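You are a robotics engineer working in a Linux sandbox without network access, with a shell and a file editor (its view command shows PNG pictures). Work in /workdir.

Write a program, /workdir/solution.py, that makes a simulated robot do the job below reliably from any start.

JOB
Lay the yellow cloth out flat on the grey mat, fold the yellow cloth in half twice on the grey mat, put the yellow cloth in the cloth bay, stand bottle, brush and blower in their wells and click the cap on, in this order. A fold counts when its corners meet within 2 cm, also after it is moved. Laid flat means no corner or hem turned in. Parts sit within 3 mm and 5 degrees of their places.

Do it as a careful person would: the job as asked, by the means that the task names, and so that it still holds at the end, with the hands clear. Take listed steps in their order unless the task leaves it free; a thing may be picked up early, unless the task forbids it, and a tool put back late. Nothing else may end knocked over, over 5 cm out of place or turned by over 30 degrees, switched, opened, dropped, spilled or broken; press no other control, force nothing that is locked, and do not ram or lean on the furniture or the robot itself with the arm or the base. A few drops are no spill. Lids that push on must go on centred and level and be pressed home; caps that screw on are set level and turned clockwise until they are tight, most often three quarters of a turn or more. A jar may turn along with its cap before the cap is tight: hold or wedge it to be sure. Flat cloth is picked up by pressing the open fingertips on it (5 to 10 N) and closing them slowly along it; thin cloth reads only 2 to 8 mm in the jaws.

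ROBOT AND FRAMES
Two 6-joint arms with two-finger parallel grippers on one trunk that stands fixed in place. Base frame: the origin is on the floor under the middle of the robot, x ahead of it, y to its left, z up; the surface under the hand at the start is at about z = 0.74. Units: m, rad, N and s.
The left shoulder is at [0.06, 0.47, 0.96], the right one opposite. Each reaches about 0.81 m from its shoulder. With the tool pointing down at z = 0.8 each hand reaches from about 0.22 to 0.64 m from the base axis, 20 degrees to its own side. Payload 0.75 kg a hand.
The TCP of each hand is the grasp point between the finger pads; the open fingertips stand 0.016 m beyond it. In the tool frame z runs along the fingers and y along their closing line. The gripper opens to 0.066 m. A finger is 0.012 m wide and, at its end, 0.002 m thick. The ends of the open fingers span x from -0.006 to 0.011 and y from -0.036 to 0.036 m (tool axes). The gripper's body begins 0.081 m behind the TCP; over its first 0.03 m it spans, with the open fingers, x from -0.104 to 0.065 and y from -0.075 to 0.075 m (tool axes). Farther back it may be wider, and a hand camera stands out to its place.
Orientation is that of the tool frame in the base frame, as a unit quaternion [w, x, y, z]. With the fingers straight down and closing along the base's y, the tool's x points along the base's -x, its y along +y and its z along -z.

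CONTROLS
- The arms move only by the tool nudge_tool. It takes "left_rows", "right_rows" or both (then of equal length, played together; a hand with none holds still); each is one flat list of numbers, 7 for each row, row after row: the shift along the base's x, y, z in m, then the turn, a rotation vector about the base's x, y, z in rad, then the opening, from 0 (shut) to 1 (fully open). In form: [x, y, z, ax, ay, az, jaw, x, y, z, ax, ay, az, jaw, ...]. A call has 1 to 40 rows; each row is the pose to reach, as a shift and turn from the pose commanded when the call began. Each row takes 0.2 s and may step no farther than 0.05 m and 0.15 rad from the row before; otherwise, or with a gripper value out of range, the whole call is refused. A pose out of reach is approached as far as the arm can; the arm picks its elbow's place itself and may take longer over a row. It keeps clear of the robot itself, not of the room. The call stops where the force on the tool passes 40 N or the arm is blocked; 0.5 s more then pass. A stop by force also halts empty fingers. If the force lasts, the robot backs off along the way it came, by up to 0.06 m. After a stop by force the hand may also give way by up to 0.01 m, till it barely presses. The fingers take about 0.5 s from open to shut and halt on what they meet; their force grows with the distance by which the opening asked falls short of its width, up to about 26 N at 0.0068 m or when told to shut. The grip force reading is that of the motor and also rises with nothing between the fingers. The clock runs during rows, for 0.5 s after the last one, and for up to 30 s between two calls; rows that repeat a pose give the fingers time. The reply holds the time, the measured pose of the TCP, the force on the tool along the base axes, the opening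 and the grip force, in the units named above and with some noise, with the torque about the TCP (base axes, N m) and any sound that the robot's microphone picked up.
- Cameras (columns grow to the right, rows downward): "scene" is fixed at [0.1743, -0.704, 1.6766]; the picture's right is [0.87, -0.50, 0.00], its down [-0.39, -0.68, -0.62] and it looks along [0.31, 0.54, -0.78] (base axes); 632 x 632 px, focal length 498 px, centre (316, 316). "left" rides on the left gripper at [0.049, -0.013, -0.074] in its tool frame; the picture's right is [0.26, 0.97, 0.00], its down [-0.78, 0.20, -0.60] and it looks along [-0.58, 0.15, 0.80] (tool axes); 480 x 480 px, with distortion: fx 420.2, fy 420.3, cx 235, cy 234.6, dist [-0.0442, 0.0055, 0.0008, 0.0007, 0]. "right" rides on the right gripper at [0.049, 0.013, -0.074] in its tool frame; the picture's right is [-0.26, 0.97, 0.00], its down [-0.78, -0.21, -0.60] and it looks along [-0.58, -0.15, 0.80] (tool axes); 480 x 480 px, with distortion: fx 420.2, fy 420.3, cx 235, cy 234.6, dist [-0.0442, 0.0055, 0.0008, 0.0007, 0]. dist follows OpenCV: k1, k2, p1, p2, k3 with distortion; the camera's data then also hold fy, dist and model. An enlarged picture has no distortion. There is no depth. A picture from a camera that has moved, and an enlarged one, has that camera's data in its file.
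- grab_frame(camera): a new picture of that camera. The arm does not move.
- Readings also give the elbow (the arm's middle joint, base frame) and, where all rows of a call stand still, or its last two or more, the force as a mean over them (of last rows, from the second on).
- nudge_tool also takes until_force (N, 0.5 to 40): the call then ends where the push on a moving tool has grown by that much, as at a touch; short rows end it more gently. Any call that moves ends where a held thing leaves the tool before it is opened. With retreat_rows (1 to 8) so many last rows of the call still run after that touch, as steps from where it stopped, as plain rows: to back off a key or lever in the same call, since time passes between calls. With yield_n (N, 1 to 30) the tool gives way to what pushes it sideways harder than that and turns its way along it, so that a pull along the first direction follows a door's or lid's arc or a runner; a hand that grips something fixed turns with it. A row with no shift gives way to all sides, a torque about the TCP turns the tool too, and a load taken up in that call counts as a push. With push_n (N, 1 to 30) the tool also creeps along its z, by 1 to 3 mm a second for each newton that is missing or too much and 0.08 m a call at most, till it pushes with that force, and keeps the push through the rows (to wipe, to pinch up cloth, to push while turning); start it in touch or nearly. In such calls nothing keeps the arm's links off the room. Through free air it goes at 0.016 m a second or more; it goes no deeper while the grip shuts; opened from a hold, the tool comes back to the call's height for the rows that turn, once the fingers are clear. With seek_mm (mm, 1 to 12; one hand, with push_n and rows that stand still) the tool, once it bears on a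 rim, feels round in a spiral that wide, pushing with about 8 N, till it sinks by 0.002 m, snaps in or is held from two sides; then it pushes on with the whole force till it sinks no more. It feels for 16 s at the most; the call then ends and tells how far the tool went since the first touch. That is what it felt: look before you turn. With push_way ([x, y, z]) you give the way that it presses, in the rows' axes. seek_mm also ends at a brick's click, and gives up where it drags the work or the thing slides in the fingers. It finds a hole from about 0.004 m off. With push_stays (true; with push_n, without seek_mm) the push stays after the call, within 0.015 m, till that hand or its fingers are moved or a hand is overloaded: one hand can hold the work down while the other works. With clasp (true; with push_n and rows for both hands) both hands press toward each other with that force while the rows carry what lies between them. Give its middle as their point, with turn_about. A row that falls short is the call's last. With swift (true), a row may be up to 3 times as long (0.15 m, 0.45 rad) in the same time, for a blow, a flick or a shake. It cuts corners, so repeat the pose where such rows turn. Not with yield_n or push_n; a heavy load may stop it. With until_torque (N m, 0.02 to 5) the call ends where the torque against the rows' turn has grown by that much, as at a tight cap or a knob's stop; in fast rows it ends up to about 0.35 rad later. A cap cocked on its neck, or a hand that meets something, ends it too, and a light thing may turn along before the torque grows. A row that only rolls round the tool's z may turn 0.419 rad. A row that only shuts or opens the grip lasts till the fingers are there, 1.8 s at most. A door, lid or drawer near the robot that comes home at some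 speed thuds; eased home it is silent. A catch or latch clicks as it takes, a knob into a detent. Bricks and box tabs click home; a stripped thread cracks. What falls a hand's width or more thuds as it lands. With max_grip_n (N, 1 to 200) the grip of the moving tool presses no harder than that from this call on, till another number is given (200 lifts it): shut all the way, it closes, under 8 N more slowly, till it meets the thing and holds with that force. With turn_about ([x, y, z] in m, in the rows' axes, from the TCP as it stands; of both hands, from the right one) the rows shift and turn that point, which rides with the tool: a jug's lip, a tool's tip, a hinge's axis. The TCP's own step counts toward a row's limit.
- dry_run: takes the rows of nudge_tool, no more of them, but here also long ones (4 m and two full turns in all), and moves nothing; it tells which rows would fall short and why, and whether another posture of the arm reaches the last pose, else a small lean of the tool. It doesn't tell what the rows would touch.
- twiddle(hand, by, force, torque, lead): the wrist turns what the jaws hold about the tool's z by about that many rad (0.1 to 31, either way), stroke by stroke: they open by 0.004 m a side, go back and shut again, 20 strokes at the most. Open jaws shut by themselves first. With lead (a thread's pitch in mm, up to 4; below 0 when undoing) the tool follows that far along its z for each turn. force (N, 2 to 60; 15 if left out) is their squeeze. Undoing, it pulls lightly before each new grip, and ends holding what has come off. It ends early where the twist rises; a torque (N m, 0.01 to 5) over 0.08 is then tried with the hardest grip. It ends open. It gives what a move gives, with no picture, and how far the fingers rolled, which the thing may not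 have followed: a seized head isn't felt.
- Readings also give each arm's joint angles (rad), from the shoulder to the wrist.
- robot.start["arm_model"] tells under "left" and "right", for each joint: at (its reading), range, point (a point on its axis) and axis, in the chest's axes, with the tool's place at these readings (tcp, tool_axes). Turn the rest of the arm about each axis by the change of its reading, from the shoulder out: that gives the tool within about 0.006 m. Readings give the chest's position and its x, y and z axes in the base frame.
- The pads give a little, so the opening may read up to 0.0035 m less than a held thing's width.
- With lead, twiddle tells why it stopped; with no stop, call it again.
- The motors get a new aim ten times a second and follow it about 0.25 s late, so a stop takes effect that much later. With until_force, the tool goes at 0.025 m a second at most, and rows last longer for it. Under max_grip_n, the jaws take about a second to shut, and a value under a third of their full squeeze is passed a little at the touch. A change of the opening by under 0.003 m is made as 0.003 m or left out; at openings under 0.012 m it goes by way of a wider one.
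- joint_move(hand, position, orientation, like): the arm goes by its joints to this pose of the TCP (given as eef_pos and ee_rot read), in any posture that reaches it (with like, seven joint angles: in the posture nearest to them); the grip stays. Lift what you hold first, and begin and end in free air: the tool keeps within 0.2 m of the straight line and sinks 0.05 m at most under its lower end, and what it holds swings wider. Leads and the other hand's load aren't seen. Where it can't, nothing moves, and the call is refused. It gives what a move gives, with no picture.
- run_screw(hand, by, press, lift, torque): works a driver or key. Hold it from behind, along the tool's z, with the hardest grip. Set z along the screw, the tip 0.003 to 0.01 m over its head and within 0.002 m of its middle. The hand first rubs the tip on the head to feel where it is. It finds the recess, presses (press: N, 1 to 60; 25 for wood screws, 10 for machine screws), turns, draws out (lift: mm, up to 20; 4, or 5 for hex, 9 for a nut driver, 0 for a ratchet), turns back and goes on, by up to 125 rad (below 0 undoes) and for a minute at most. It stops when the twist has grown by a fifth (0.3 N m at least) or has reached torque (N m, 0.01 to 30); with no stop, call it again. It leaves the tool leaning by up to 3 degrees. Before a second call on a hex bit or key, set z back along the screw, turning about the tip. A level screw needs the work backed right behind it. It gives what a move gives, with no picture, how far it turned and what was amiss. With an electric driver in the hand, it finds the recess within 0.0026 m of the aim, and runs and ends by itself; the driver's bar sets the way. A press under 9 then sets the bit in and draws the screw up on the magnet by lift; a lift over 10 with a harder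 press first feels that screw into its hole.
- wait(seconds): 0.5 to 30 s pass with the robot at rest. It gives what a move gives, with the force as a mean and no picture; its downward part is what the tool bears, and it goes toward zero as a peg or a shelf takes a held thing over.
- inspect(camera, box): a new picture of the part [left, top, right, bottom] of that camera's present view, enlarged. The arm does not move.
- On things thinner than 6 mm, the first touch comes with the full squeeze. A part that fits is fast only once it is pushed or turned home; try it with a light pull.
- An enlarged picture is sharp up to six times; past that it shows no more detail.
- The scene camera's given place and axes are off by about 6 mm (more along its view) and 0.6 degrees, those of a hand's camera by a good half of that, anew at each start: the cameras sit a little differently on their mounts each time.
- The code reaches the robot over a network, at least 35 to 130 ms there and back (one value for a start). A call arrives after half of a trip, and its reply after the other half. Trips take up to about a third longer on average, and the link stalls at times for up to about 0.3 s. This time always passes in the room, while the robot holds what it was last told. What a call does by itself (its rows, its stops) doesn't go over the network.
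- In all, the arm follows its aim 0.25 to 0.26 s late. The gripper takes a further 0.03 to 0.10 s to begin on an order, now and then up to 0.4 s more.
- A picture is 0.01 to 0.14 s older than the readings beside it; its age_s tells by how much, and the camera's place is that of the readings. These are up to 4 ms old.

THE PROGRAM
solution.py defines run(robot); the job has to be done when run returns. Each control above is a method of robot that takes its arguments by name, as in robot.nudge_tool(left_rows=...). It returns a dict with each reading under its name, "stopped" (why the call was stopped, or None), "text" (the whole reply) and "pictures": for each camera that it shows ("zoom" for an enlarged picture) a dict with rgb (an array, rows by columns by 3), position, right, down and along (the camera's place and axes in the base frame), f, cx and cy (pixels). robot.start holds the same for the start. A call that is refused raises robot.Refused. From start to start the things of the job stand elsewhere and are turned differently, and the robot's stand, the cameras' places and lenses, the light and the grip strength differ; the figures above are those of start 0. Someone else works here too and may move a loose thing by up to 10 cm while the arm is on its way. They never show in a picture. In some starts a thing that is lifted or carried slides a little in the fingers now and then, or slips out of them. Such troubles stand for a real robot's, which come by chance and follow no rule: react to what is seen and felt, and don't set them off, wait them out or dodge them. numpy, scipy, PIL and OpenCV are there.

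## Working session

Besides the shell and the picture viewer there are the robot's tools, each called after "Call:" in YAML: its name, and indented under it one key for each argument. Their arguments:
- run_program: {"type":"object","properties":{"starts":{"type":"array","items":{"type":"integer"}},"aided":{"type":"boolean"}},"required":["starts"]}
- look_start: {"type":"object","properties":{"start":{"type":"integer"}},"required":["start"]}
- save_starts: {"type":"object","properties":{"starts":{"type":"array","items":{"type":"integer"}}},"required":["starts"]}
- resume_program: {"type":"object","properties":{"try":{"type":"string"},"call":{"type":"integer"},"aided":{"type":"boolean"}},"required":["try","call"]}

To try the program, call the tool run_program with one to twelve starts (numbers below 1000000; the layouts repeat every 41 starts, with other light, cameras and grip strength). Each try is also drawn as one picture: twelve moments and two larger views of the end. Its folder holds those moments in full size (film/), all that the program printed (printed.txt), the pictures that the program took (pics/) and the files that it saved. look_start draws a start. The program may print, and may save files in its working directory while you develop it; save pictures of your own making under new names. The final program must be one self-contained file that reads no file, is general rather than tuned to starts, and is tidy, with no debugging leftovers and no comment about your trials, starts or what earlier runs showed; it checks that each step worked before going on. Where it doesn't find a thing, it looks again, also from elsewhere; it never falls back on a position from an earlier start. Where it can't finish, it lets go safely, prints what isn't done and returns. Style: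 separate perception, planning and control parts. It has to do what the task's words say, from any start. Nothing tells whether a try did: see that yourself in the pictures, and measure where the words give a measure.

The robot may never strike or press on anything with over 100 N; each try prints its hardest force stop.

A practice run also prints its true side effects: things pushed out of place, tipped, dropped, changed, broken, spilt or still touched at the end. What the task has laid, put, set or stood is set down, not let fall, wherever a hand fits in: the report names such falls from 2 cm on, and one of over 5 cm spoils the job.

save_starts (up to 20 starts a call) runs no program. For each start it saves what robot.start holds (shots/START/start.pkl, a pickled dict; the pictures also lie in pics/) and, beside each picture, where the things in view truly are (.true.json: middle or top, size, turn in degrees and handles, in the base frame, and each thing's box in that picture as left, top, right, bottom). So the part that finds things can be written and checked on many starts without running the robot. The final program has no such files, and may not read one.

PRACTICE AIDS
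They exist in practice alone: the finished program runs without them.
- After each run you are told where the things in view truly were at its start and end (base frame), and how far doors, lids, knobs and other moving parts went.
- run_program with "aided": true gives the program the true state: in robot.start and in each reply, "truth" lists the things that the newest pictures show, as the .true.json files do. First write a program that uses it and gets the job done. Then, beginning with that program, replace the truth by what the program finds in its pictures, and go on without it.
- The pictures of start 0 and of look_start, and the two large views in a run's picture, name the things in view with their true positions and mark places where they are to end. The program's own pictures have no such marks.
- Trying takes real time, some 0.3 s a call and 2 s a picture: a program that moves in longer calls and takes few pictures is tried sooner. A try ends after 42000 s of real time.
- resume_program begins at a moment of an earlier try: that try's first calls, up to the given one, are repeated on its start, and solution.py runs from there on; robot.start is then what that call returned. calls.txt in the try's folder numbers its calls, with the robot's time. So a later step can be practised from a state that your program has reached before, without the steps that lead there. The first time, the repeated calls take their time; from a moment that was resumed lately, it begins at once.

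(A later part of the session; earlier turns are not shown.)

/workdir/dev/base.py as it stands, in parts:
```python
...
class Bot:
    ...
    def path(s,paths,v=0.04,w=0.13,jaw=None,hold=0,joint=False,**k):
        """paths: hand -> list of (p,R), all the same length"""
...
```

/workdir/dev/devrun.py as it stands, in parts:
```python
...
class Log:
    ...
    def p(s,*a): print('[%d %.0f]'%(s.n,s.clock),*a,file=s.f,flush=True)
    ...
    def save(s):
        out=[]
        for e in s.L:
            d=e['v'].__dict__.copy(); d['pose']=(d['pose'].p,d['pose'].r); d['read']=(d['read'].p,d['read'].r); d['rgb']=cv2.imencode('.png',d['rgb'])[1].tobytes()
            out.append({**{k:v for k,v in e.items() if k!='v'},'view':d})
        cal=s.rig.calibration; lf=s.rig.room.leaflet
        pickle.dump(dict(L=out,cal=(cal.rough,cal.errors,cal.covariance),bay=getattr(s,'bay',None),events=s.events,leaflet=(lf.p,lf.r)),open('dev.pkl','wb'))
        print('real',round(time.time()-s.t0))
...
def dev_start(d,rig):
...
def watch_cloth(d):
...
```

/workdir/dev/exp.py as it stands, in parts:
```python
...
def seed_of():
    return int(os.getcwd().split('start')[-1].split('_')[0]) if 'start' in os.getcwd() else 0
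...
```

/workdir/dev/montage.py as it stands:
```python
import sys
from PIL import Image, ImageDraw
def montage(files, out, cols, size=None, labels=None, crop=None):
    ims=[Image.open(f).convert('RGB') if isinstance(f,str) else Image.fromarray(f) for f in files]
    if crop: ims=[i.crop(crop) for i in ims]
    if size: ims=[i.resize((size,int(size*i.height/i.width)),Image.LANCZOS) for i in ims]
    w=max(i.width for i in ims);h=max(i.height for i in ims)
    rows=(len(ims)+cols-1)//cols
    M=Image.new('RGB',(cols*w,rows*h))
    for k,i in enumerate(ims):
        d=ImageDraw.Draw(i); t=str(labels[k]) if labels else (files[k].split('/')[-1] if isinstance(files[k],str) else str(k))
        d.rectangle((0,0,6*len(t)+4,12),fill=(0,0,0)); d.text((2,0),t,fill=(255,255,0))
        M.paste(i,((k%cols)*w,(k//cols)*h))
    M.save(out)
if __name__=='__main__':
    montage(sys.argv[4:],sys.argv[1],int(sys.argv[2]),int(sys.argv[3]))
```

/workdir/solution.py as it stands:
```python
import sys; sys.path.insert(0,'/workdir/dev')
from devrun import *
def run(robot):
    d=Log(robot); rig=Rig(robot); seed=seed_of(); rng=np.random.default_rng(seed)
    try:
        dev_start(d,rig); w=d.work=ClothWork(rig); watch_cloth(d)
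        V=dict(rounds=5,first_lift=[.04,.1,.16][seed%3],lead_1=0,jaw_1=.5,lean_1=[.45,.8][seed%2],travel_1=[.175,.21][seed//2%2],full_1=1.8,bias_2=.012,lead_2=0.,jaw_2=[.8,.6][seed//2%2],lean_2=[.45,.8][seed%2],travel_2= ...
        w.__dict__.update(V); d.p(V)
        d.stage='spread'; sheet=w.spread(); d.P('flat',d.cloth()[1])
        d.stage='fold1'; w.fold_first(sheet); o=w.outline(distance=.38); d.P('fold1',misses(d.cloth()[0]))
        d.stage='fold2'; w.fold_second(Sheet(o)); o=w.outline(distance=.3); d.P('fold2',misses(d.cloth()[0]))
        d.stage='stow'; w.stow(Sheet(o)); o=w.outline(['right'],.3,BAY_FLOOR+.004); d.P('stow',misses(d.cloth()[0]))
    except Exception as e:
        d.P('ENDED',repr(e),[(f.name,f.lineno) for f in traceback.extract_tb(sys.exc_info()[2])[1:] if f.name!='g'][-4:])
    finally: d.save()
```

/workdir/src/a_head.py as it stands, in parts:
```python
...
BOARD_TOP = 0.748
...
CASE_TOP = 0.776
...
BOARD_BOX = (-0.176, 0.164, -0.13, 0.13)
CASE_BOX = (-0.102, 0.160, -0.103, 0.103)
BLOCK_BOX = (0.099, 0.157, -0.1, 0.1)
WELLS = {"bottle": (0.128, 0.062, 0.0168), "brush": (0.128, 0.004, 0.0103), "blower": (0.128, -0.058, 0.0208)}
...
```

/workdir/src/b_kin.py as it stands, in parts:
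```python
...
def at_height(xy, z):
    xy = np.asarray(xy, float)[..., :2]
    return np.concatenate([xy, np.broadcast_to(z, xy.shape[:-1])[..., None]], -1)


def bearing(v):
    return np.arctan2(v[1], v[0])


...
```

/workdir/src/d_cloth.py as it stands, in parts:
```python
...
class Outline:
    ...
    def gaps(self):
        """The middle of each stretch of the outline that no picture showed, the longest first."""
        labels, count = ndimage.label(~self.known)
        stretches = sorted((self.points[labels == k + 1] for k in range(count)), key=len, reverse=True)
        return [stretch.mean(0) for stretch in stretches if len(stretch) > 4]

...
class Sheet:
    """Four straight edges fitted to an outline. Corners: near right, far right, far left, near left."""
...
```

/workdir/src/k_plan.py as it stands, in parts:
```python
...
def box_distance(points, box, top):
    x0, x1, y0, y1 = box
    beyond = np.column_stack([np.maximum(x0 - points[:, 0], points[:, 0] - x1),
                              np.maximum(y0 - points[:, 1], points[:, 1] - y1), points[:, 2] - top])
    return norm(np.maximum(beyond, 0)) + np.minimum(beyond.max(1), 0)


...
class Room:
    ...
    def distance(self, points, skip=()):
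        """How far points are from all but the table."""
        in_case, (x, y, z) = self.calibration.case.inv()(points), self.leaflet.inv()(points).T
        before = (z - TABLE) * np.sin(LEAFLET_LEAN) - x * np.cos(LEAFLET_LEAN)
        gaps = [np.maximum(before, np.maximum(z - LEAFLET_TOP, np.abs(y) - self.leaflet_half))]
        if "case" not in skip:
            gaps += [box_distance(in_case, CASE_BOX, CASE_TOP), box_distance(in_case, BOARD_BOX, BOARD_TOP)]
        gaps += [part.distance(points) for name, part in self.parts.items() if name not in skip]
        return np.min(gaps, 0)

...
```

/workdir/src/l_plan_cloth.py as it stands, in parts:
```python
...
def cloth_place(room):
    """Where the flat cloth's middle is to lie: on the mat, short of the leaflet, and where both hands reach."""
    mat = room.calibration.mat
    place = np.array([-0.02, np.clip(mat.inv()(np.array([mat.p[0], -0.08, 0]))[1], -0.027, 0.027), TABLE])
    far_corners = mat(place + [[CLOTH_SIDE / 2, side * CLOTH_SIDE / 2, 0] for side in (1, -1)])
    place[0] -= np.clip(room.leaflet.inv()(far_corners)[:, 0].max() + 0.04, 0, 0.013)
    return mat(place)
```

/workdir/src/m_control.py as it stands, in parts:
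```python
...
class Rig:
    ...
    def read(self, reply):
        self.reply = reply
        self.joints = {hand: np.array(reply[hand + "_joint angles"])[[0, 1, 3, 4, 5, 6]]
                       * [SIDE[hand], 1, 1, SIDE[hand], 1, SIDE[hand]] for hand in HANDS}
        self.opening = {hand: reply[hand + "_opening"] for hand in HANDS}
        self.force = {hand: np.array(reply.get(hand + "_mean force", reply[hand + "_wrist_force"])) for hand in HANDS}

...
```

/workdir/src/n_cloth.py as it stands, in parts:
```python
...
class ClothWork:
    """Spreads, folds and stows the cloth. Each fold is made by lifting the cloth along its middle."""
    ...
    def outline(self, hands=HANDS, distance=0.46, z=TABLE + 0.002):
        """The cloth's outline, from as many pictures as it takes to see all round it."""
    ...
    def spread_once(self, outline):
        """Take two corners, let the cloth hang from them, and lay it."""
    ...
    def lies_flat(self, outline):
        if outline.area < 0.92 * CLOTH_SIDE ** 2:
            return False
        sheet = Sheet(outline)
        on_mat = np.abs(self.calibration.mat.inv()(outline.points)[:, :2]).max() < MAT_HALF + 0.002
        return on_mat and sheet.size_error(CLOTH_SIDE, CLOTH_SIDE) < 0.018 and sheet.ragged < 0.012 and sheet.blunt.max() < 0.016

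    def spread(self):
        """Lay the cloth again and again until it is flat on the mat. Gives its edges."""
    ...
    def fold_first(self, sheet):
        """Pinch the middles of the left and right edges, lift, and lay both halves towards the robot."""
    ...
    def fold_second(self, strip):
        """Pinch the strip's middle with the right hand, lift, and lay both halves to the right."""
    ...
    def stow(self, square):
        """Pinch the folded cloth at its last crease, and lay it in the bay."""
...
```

```bash
cd /workdir; cat dev/devrun.py dev/lib.py dev/mock.py; sed -n 1,70p dev/exp.py
```

```text
"""logging harness around src"""
import sys,time,traceback; sys.path.insert(0,'/workdir/dev')
from exp import *
import lib
class Log:
    def __init__(s,robot):
        s.robot=robot; s.truth={}; s.L=[]; s.t0=time.time(); s.f=open('log.txt','w'); s.clock=0; s.n=0; s.stage='start'; s.rig=None; s.events=[]
        s.note(robot.start)
        for n in ('nudge_tool','wait','grab_frame','inspect'):
            def wrapf(f):
                def g(**k):
                    r=f(**k); s.n+=1; s.note(r); return r
                return g
            setattr(robot,n,wrapf(getattr(robot,n)))
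        look=Rig.look
        def look2(rig,cam,box=None):
            v=look(rig,cam,box); s.L.append(dict(v=v,stage=s.stage,n=s.n,clock=s.clock,truth=dict(s.truth))); return v
        Rig.look=look2
    def note(s,r):
        s.clock=r.get('clock',s.clock)
        for t in r.get('truth') or []: s.truth[t['name']]=t
        if r.get('stopped'): s.p('STOP',r['stopped'])
    def p(s,*a): print('[%d %.0f]'%(s.n,s.clock),*a,file=s.f,flush=True)
    def P(s,*a): s.p(*a); print('[%.0f]'%s.clock,*a)
    def mine(s,p): return s.rig.calibration.case(np.array(p)-np.r_[s.bay,0])
    def cloth(s):
        t=s.truth['yellow cloth']; return s.mine(t['own_corners']),t['lies_open']
    def wrap(s,cls,name,after=None,before=None):
        f=getattr(cls,name)
        def g(self,*a,**k):
            if before: before(self,*a,**k)
            try: r=f(self,*a,**k)
            except Exception as e: s.p(name,'raised',repr(e)); raise
            if after: after(self,r,*a,**k)
            return r
        setattr(cls,name,g)
    def zoom(s,c,r=.3):
        v=s.scene; px=v.project(c); h=min(r*v.focal[0]/norm(c-v.pose.p),315); px=np.clip(px,h,631-h)
        return s.rig.look('scene',[px[0]-h,px[1]-h,px[0]+h,px[1]+h])
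    def save(s):
        out=[]
        for e in s.L:
            d=e['v'].__dict__.copy(); d['pose']=(d['pose'].p,d['pose'].r); d['read']=(d['read'].p,d['read'].r); d['rgb']=cv2.imencode('.png',d['rgb'])[1].tobytes()
            out.append({**{k:v for k,v in e.items() if k!='v'},'view':d})
        cal=s.rig.calibration; lf=s.rig.room.leaflet
        pickle.dump(dict(L=out,cal=(cal.rough,cal.errors,cal.covariance),bay=getattr(s,'bay',None),events=s.events,leaflet=(lf.p,lf.r)),open('dev.pkl','wb'))
        print('real',round(time.time()-s.t0))
def load_dev(run):
    D=pickle.load(open(f'/workdir/runs/{run}/dev.pkl','rb'))
    cal=Calibration(D['cal'][0][:3],D['cal'][0][3:]); cal.adopt(D['cal'][1]); cal.covariance=D['cal'][2]; D['cal']=cal
    for e in D['L']:
        v=View.__new__(View); v.__dict__.update(e['view']); v.pose=Pose(*v.pose); v.read=Pose(*v.read); v.rgb=cv2.imdecode(np.frombuffer(v.rgb,np.uint8),1); e['v']=v
    D['mine']=lambda p: cal.case(np.array(p)-np.r_[D['bay'],0])
    return D
def dev_start(d,rig):
    robot=d.robot; d.rig=rig
    V={c:rig.view(c,p) for c,p in robot.start['pictures'].items()}
    cal=rig.calibration=Calibration(*find_fixtures(list(V.values()),{h:rig.arm(h) for h in HANDS})); rig.room=Room(cal)
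    cal.add(V['scene']); d.scene=V['scene']; d.bay=np.array(d.truth['cloth bay']['top'][:2])
    for h in HANDS: cal.add_fingers(V[h]); cal.add(V[h])
    views=list(V.values())
    for R,L in [((-.05,0,0,-.5,0,.42),(0,.12,0,-.3,0,.42)),((-.1,.15,.5,-.1,.3,.36),(.0,.1,.5,.2,-.5,.33)),((0,0,-.7,0,-.3,.3),(-.05,.1,-.5,.1,.6,.3)),((0,.3,.3,.2,-.6,.3),(0,.2,-.2,-.2,-.3,.4))]:
        g={'right':plan_view(rig.room,'right',cal.case([R[0],R[1],TABLE]),R[5],None,*R[2:5])}
        g['left']=plan_view(rig.room,'left',cal.mat([L[0],L[1],TABLE]),L[5],{**rig.joints,**g} if g['right'] is not None else None,*L[2:5])
        g={h:q for h,q in g.items() if q is not None}
        rig.travel(g,hold=1)
        for h in g: views.append(rig.look(h)); cal.add(views[-1])
    lf=find_leaflet(views,cal)
    if lf is not None: rig.room.leaflet,rig.room.leaflet_half=lf,LEAFLET_HALF+.02
    d.p('doubt',[round(cal.doubt(h,cal.mat([0,.1*-SIDE[h],.78]))*1000,1) for h in HANDS],'leaflet',None if lf is None else (r3(cal.mat.inv()(lf.p)),round(np.degrees(bearing(lf.r[:,0])))))
    true_parts(d)
def watch_cloth(d):
    def state(): C,o=d.cloth(); return r3(C),o
    def held(w): 
        C=d.cloth()[0]; return {h[0]:(int(norm(C-w.rig.tip(h)).argmin()),r3(norm(C-w.rig.tip(h)).min()),r3(w.rig.tip(h)),w.rig.opening[h]) for h in w.held}
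    def after_outline(w,o,*a,**k):
        C,op=d.cloth(); d.events.append(dict(kind='outline',stage=d.stage,n=d.n,points=o.points,known=o.known,centre=o.centre,area=o.area,C=C,open=op,tips=[(t.index,t.point,t.out,t.angles) for t in o.tips]))
        d.p('outline area %.2f'%(o.area/CLOTH_SIDE**2),state(),[(round(t.score,2),int(norm(C-t.point).argmin()),r3(norm((C-t.point)[:,:2]).min())) for t in o.tips if t.score>.2])
        if o.area>.2*CLOTH_SIDE**2 and (o.area>.85*CLOTH_SIDE**2 or d.stage!='spread'):
            sh=Sheet(o); d.p('   sheet',r3(sh.sides),'ragged',r3(sh.ragged),'blunt',r3(sh.blunt),'true sides',r3(norm(C-np.roll(C,-1,0))))
    d.wrap(ClothWork,'outline',after_outline)
    d.wrap(ClothWork,'pinch',lambda w,r,*a,**k:d.p('pinched',held(w),state()),lambda w,holds,jaws,*a:d.p('pinch',{h[0]:(r3(x.tip),round(x.facing,2),round(norm(x.lean),2),jaws[h]) for h,x in holds.items()},state()))
    d.wrap(ClothWork,'carry',lambda w,r,*a,**k:d.p('carried',held(w),state()))
    d.wrap(ClothWork,'stretch',lambda w,r,*a,**k:d.p('stretched',r3(r),held(w)))
    d.wrap(ClothWork,'release',lambda w,r,*a,**k:d.p('released',state()))
    def hang(rig,r,*a,**k):
        if d.work.held: d.p('hang',held(d.work),state()); d.zoom(np.mean([rig.tip(h) for h in d.work.held],0)-.1*UP,.27)
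    d.wrap(Rig,'wait',hang)
def misses(C):
    D=norm(C[:,None]-C[None]); return r3(D[np.triu_indices(4,1)])
import os,glob,pickle,sys,json
os.environ.setdefault('OMP_NUM_THREADS','1'); os.environ.setdefault('OPENBLAS_NUM_THREADS','1')
for _f in sorted(glob.glob('/workdir/src/*.py')): exec(compile(open(_f).read(),_f,'exec'))
np.set_printoptions(precision=4,suppress=True,linewidth=170)
from montage import montage
def rd_joints(r):
    return {h:np.array(r[h+'_joint angles'])[[0,1,3,4,5,6]]*[SIDE[h],1,1,SIDE[h],1,SIDE[h]] for h in HANDS}
def mkview(cam,pic,r): return View(cam,pic,rd_joints(r),{h:r[h+'_opening'] for h in HANDS})
def shot(i):
    s=pickle.load(open(f'/workdir/shots/{i}/start.pkl','rb')); T={}
    for c in ['scene','left','right']:
        for x in json.load(open(f'/workdir/shots/{i}/pics/000_{c}.true.json'))['things']: T[x['name']]=x
    return {c:mkview(c,s['pictures'][c],s) for c in s['pictures']},T
SHOTS=list(range(46))+[82,83,1000,2001]
def load_log(run):
    L=pickle.load(open(f'/workdir/runs/{run}/log.pkl','rb'))
    for e in L:
        v=View.__new__(View); v.__dict__.update(e['view']); v.pose=Pose(*v.pose); v.read=Pose(*v.read); e['v']=v
    return L
def load_cal(seed):
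    rough,err,cov,bay,pic,_=pickle.load(open(f'/workdir/dev/cal_{seed}.pkl','rb')); cal=Calibration(rough[:3],rough[3:]); cal.adopt(err); cal.covariance=cov; cal.bay=bay; return cal
"""kinematic stand-in for the robot: python mock.py START [file]"""
import sys,os,copy,runpy; sys.path.insert(0,'/workdir/dev')
from lib import *
class Mock:
    class Refused(Exception): pass
    def __init__(s,seed):
        s.start=pickle.load(open(f'/workdir/shots/{seed}/start.pkl','rb')); V,s.T=shot(seed)
        s.start['truth']=list(s.T.values()); s.r={k:v for k,v in s.start.items() if k!='pictures'}
        s.q=rd_joints(s.start); s.held={}; s.t=0; s.n=0
        for h in HANDS: s.r[h+'_opening']=.066
    def reply(s,pics=None):
        r=dict(s.r); r['clock']=s.t; r['stopped']=None; r['pictures']=pics or {}; r['truth']=copy.deepcopy(list(s.T.values())); s.n+=1
        for h in HANDS:
            q=s.q[h]*[SIDE[h],1,1,SIDE[h],1,SIDE[h]]; r[h+'_joint angles']=list(np.insert(q,2,0))
        return r
    def nudge_tool(s,**k):
        n=0
        for h in HANDS:
            if h+'_rows' not in k: continue
            rows=np.array(k[h+'_rows']).reshape(-1,7); assert 1<=len(rows)<=40; assert n in (0,len(rows)); n=len(rows)
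            P0=forward(h,s.q[h]); last=P0
            for row in rows:
                P=Pose(P0.p+row[:3],rot_exp(row[3:6])@P0.r); g=last.gap(P); assert g[0]<=.0505 and g[1]<=.151,('row too long',g); last=P
                q=inverse(h,P,s.q[h])
                if q is not None: s.q[h]=q
                else: print('mock: out of reach',h,P.p)
            C=s.T['yellow cloth']['own_corners']; tip=forward(h,s.q[h])(TIP)
            if rows[-1,6]<.02 and h not in s.held: s.held[h]=int(norm(np.array(C)-tip).argmin())
            if rows[-1,6]>.1: s.held.pop(h,None)
            if h in s.held: C[s.held[h]]=list(tip)
            s.r[h+'_opening']=max(.066*rows[-1,6],.003)
        s.t+=n*.2+.5
        return s.reply()
    def wait(s,seconds): s.t+=seconds; return s.reply()
    def grab_frame(s,camera):
        p=dict(s.start['pictures'][camera]); 
        if camera!='scene':
            P=forward(camera,s.q[camera])@CAMERA_MOUNT[camera]; p.update(position=P.p,right=P.r[:,0],down=P.r[:,1],along=P.r[:,2],rgb=p['rgb']*0+90)
        return s.reply({camera:p})
    def inspect(s,camera,box): return Mock.grab_frame(s,camera)
if __name__=='__main__':
    import traceback
    for seed in sys.argv[1].split(','):
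        d=f'/tmp/mock_start{seed}'; os.makedirs(d,exist_ok=True); os.chdir(d); m=Mock(int(seed)); os.environ['MOCK']='1'
        print('== start',seed)
        try: runpy.run_path(sys.argv[2] if len(sys.argv)>2 else '/workdir/solution.py')['run'](m)
        except Exception: print([(f.filename.split("/")[-1],f.lineno) for f in traceback.extract_tb(sys.exc_info()[2])[1:]],repr(sys.exc_info()[1]))
        print('sim',round(m.t),'calls',m.n)
"""helpers for experiments"""
import sys,time; sys.path.insert(0,'/workdir/dev')
from lib import *
from PIL import Image
class Dev:
    def __init__(s,robot,state=None):
        s.robot=robot; s.rig=Rig(robot); s.log=[]; s.t0=time.time(); s.f=open('log.txt','w'); s.truth={}
        s.note(robot.start); s.robot_start=robot.start
        for n in ('nudge_tool','wait','grab_frame','inspect'):
            def wrapf(f):
                def g(**k):
                    r=f(**k); s.note(r); return r
                return g
            try: setattr(robot,n,wrapf(getattr(robot,n)))
            except Exception as e: print('cannot wrap',e)
    def note(s,r):
        for t in r.get('truth') or []: s.truth[t['name']]=t
        if r.get('stopped'): s.p('STOP',r['stopped'])
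    def p(s,*a):
        print('[%.0f]'%s.rig.reply.get('clock',0),*a)
    def mine(s,p):
        c=s.rig.calibration; return c.case(np.array(p)-np.r_[s.bay,0])
    def cloth(s):
        t=s.truth['yellow cloth']; return s.mine(t['own_corners']),t['lies_open']
    def look(s,cam,tag='',box=None,cal=False):
        v=s.rig.look(cam,box)
        if cal: s.rig.calibration.add(v)
        s.log.append(dict(tag=tag,view=v.__dict__.copy(),truth=dict(s.truth))); s.log[-1]['view']['pose']=(v.pose.p,v.pose.r); s.log[-1]['view']['read']=(v.read.p,v.read.r)
        return v
    def zoom(s,tag,c=None,r=.33):
        v=s.scene; c=np.array([.45,.03,.85]) if c is None else c
        px=v.project(c); h=r*v.focal[0]/norm(c-v.pose.p); h=min(h,315); px=np.clip(px,h,631-h)
        return s.look('scene',tag,[px[0]-h,px[1]-h,px[0]+h,px[1]+h])
    def save(s,cols=4,size=400):
        pickle.dump(s.log,open('log.pkl','wb'))
        L=[e for e in s.log if e['tag']]
        if L: montage([e['view']['rgb'] for e in L],'m.png',cols,size,[e['tag'] for e in L])
        print('real',round(time.time()-s.t0))
    def start(s,seed):
        """calibrate, or take the calibration of an earlier run of this start when resuming"""
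        rig=s.rig; robot=s.robot; fn=f'/workdir/dev/cal_{seed}.pkl' if not os.environ.get('MOCK') else '/tmp/cal.pkl'
        if 'scene' in robot.start.get('pictures',{}) and robot.start.get('clock',1)==0:
            V={c:rig.view(c,p) for c,p in robot.start['pictures'].items()}
            cal=rig.calibration=Calibration(*find_fixtures(list(V.values()),{h:rig.arm(h) for h in HANDS})); rig.room=Room(cal)
            cal.add(V['scene']); s.scene=V['scene']; s.bay=np.array(s.truth['cloth bay']['top'][:2])
            for h in HANDS: cal.add_fingers(V[h]); cal.add(V[h])
            for R,L in [((-.05,0,0,-.5,0,.42),(0,.12,0,-.3,0,.42)),((-.1,.15,.5,-.1,.3,.36),(.0,.1,.5,.2,-.5,.33)),((0,0,-.7,0,-.3,.3),(-.05,.1,-.5,.1,.6,.3))]:
                g={'right':s.vp('right',cal.case([R[0],R[1],TABLE]),*R[2:]),'left':s.vp('left',cal.mat([L[0],L[1],TABLE]),*L[2:])}
                g={h:q for h,q in g.items() if q is not None}
                rig.travel(g,hold=1)
                for h in g: s.look(h,'',cal=True)
            s.p('doubt',[round(cal.doubt(h,cal.mat([0,.1*-SIDE[h],.78]))*1000,1) for h in HANDS])
            pickle.dump((cal.rough,cal.errors,cal.covariance,s.bay,robot.start['pictures']['scene'],robot.start['pictures']['scene']['position']),open(fn,'wb'))
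        else:
            rough,err,cov,s.bay,pic,_=pickle.load(open(fn,'rb'))
            cal=rig.calibration=Calibration(rough[:3],rough[3:]); cal.adopt(err); cal.covariance=cov; rig.room=Room(cal); s.scene=rig.view('scene',pic)
            for h in HANDS:
                if robot.start[h+'_grasp_force']>5: rig.jaw[h]=0.
    def vp(s,hand,target,swing,tilt,roll,dist):
        rig=s.rig
        for dt in (0,.15,.3,.45,.6,.8):
            q=rig.arm(hand).joints(looking_pose(hand,target,tool_turn(bearing(target-SHOULDER[hand])+swing,tilt+dt,roll),dist))
            if q is not None and rig.room.clearance(hand,q)>.04: return q
        s.p('no viewpoint',hand)
def at_tip(point,turn): return Pose(point-turn@TIP,turn)
def seed_of():
    return int(os.getcwd().split('start')[-1].split('_')[0]) if 'start' in os.getcwd() else 0
def pinch_turn(rig,h,g,closing,slop=(0,.2,-.2,.4,-.4,.6,-.6,.8,-.8)):
    b=bearing(g-SHOULDER[h]); best=None
    for s in slop:
```

```bash
cd /workdir; sed -n 70,191p dev/exp.py | grep -n "def \|class " ; python - <<'E'
import re
s=open('/workdir/dev/mock.py').read()
s=s.replace("rgb=p['rgb']*0+90)","rgb=p['rgb']*0+90)\n            v=View(camera,p,None,None); img=np.ascontiguousarray(p['rgb']); C=np.array(s.poly if getattr(s,'poly',None) is not None else s.T['yellow cloth']['own_corners']); C=at_height(C,TABLE); C=C[np.argsort([bearing(c-C.mean(0)) for c in C])]\n            pts=np.vstack([np.linspace(a,b,12) for a,b in zip(C,np.roll(C,-1,0))]); fill(img,v.project(pts),(200,170,30)); p['rgb']=img")
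open('/workdir/dev/mock.py','w').write(s)
E
cat > /tmp/smoke.py <<'E'
import sys; sys.path.insert(0,'/workdir/dev')
from devrun import *
def run(robot):
    d=Log(robot); rig=Rig(robot); seed=seed_of()
    dev_start(d,rig); w=d.work=ClothWork(rig); watch_cloth(d)
    V=dict(rounds=2,first_lift=[.04,.1,.16][seed%3],lead_1=0,jaw_1=.5,lean_1=[.45,.8][seed%2],travel_1=[.175,.21][seed//2%2],full_1=1.8,bias_2=.012,lead_2=0.,jaw_2=[.8,.6][seed//2%2],lean_2=[.45,.8][seed%2],travel_2=[.17,.23][seed//4%2],full_2=1.8,stow_along=seed%2==0)
    w.__dict__.update(V)
    def rect(c,a,b): robot.T['yellow cloth']['own_corners']=[list(c+[sx*a/2,sy*b/2,0]) for sx,sy in ((1,1),(1,-1),(-1,-1),(-1,1))]
    try: w.spread()
    except Failed as e: print('spread',e)
    c=cloth_place(rig.room); rect(c,.315,.315); w.middle=c
    o=w.outline(); print(w.lies_flat(o)); w.spread_once(o); rect(c,.315,.315)
    sheet=w.spread()
    w.fold_first(sheet); rect(c+[.01,0,0],.15,.315); o=w.outline(distance=.38)
    w.fold_second(Sheet(o)); rect(w.middle,.15,.15); o=w.outline(distance=.3)
    w.stow(Sheet(o)); rect(w.middle,.15,.15); o=w.outline(['right'],.3,BAY_FLOOR+.004); print('ok'); d.save()
E
cd dev; time python mock.py 2,3,7,10,11,13 /tmp/smoke.py
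```

```text
10:def pinch(d,h,g,R,jaw=.6,n=6,look=False,rows=8):
19:def turn_for(rig,h,g,facing,slop=(0,.2,-.2,.4,-.4,.6,-.6,.8,-.8,1.1,-1.1)):
28:def pinch2(d,G,jaw=.6,n=6,look=False,rows=8):
36:def wend(rig,h,poses):
43:def r3(x): return (np.array(x)*1000).round().astype(int).tolist()
45:def park(rig,h): return rig.arm(h).joints(Pose([.36,-.42*SIDE[h],1.05],tool_turn(0,0)))
48:def holdp(rig,h,p,facing,t=.3):
53:def gap(rig): return norm(rig.tip('left')-rig.tip('right'))
54:def in_tool(d,h,k): return r3(d.rig.tool(h).inv()(d.cloth()[0][k])-TIP)
55:def lay_curve(n=8,p=1.45):
57:def tilted(rig,h,p,facing,t=0.):
62:def lean(R,direction,angle):
65:def pinch3(d,G,jaw,n=6,look=False,rows=4):
75:def hold(rig,h,p,facing,ln=(0,0,0)):
82:def pinch4(d,G,jaw,n=6,look=False,rows=4,shift=None):
94:class Cyl:
95:    def __init__(s,foot,axis,r,h): s.foot,s.axis,s.r,s.h=foot,axis,r,h
96:    def distance(s,P):
99:def true_parts(d):
105:def leaning(f,ln): return rot_exp(np.cross(ln,UP))@tool_turn(f)
106:def hold2(rig,h,p,f,ln=np.zeros(3),margin=.012,opening=.025):
112:def arc(rig,h,e,f0,f1,height,l0,n=10):
115:def lean_of(R): v=at_height(R[:,2],0); return unit(v)*np.arcsin(min(1,norm(v)))
116:def lay(rig,h,e,way,f,length,travel,l1,p=1.8,n=8,z0=None):
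== start 2
spread the cloth does not lie flat
False
[('smoke.py', 13), ('n_cloth.py', 233)] Failed('the cloth does not lie flat')
sim 216 calls 145
== start 3
spreading: the corner is no longer there
spread the cloth does not lie flat
False
[('smoke.py', 13), ('n_cloth.py', 233)] Failed('the cloth does not lie flat')
sim 181 calls 128
== start 7
spread the cloth does not lie flat
False
[('smoke.py', 13), ('n_cloth.py', 233)] Failed('the cloth does not lie flat')
sim 230 calls 159
== start 10
spread the cloth does not lie flat
False
[('smoke.py', 12), ('n_cloth.py', 198), ('n_cloth.py', 76)] Failed('the corner is no longer there')
sim 163 calls 112
== start 11
spreading: the corner is no longer there
spread the cloth does not lie flat
False
[('smoke.py', 13), ('n_cloth.py', 233)] Failed('the cloth does not lie flat')
sim 187 calls 132
== start 13
spread the cloth does not lie flat
False
spreading: the corner is no longer there
[('smoke.py', 13), ('n_cloth.py', 233)] Failed('the cloth does not lie flat')
sim 195 calls 139
real	1m18.658s
user	1m16.918s
sys	0m1.931s
```

```bash
cd /workdir; sed -i 's/v=View(camera,p,None,None); img/v=View(camera,p,s.q,None)\n            if getattr(s,"rig",None): v.pose=s.rig.calibration.camera_pose(v)\n            img/' dev/mock.py; sed -i 's/    dev_start(d,rig); w=d.work/    dev_start(d,rig); robot.rig=rig; w=d.work/' /tmp/smoke.py; cd dev; time python mock.py 2,3,7,10,11,13 /tmp/smoke.py
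```

```text
== start 2
spread the cloth does not lie flat
True
[('smoke.py', 16), ('n_cloth.py', 280), ('n_cloth.py', 96), ('l_plan_cloth.py', 65)] Failed('the right hand cannot hold the cloth there')
sim 216 calls 150
== start 3
spread the cloth does not lie flat
True
[('smoke.py', 16), ('n_cloth.py', 280), ('n_cloth.py', 96), ('l_plan_cloth.py', 65)] Failed('the right hand cannot hold the cloth there')
sim 225 calls 158
== start 7
spread the cloth does not lie flat
True
[('smoke.py', 16), ('n_cloth.py', 280), ('n_cloth.py', 96), ('l_plan_cloth.py', 65)] Failed('the right hand cannot hold the cloth there')
sim 251 calls 173
== start 10
spread the cloth does not lie flat
True
[('smoke.py', 16), ('n_cloth.py', 280), ('n_cloth.py', 96), ('l_plan_cloth.py', 65)] Failed('the right hand cannot hold the cloth there')
sim 243 calls 164
== start 11
spread the cloth does not lie flat
True
[('smoke.py', 16), ('n_cloth.py', 280), ('n_cloth.py', 96), ('l_plan_cloth.py', 65)] Failed('the right hand cannot hold the cloth there')
sim 253 calls 171
== start 13
spread the cloth does not lie flat
True
[('smoke.py', 16), ('n_cloth.py', 280), ('n_cloth.py', 96), ('l_plan_cloth.py', 65)] Failed('the right hand cannot hold the cloth there')
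sim 214 calls 149
real	1m15.487s
user	1m16.758s
sys	0m1.564s
```

```bash
cd /workdir; python - <<'E'
import json
for c in ['scene']:
    for x in json.load(open(f'/workdir/shots/2/pics/000_{c}.true.json'))['things']: print({k:v for k,v in x.items() if k!='box'})
E
python - <<'E'
s=open('/workdir/src/k_plan.py').read()
s=s.replace('''            gaps += [box_distance(in_case, CASE_BOX, CASE_TOP), box_distance(in_case, BOARD_BOX, BOARD_TOP)]
''','''            to_wall = BAY_HALF - np.abs(in_case[:, :2]).max(1)
            outside = np.minimum(box_distance(in_case, CASE_BOX, CASE_TOP), box_distance(in_case, BOARD_BOX, BOARD_TOP))
            gaps.append(np.where(to_wall > 0, np.hypot(to_wall, np.maximum(z - CASE_TOP, 0)), outside))
''')
open('/workdir/src/k_plan.py','w').write(s)
s=open('/workdir/src/a_head.py').read()
s=s.replace("BLOCK_BOX =","BAY_HALF = 0.099\nBLOCK_BOX =")
open('/workdir/src/a_head.py','w').write(s)
E
cd dev; time python mock.py 2,3,7,13 /tmp/smoke.py
```

```text
{'name': 'yellow cloth', 'centre': [0.498, 0.123, 0.76], 'corners': [[0.409, 0.2, 0.75], [0.487, 0.028, 0.742], [0.565, 0.033, 0.751], [0.552, 0.185, 0.753]], 'top_z': 0.803, 'own_corners': [[0.409, 0.2, 0.75], [0.433, 0.126, 0.741], [0.521, 0.012, 0.742], [0.519, 0.205, 0.752]], 'lies_open': 0.24}
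{'name': 'cloth bay', 'top': [0.473, -0.47, 0.752], 'size': [0.196, 0.194], 'yaw': -90.0}
{'name': 'screen cleaner bottle', 'centre': [0.323, -0.343, 0.799], 'size': [0.032, 0.031, 0.102], 'yaw': 158.0, 'tilt': 0, 'foot_top_z': [0.748, 0.85]}
{'name': 'red vent brush', 'centre': [0.329, -0.498, 0.79], 'size': [0.024, 0.023, 0.084], 'yaw': -90.0, 'tilt': 0, 'foot_top_z': [0.748, 0.832]}
{'name': 'black dust blower', 'centre': [0.329, -0.565, 0.798], 'size': [0.04, 0.039, 0.1], 'yaw': -90.0, 'tilt': 0, 'foot_top_z': [0.748, 0.848]}
{'name': 'blue spray cap', 'centre': [0.329, -0.44, 0.762], 'size': [0.024, 0.024, 0.028], 'yaw': -90.0, 'tilt': 0, 'foot_top_z': [0.748, 0.776]}
{'name': 'cleaning board', 'centre': [0.467, -0.47, 0.744], 'size': [0.26, 0.34, 0.008], 'yaw': -90.0, 'tilt': 0, 'foot_top_z': [0.74, 0.748]}
{'name': 'blue cleaning case', 'centre': [0.502, -0.47, 0.762], 'size': [0.206, 0.262, 0.028], 'yaw': -90.0, 'tilt': 0, 'foot_top_z': [0.748, 0.776]}
{'name': 'white lead plug', 'centre': [0.596, -0.643, 0.752], 'size': [0.009, 0.027, 0.02], 'yaw': 0.0, 'tilt': 90, 'foot_top_z': [0.748, 0.757]}
== start 2
spread the cloth does not lie flat
True
ok
real 12
sim 231 calls 160
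== start 3
spread the cloth does not lie flat
True
ok
real 15
sim 236 calls 166
== start 7
spread the cloth does not lie flat
True
ok
real 14
sim 263 calls 183
== start 13
spread the cloth does not lie flat
True
ok
real 12
sim 226 calls 159
real	0m53.564s
user	0m53.799s
sys	0m1.170s
```

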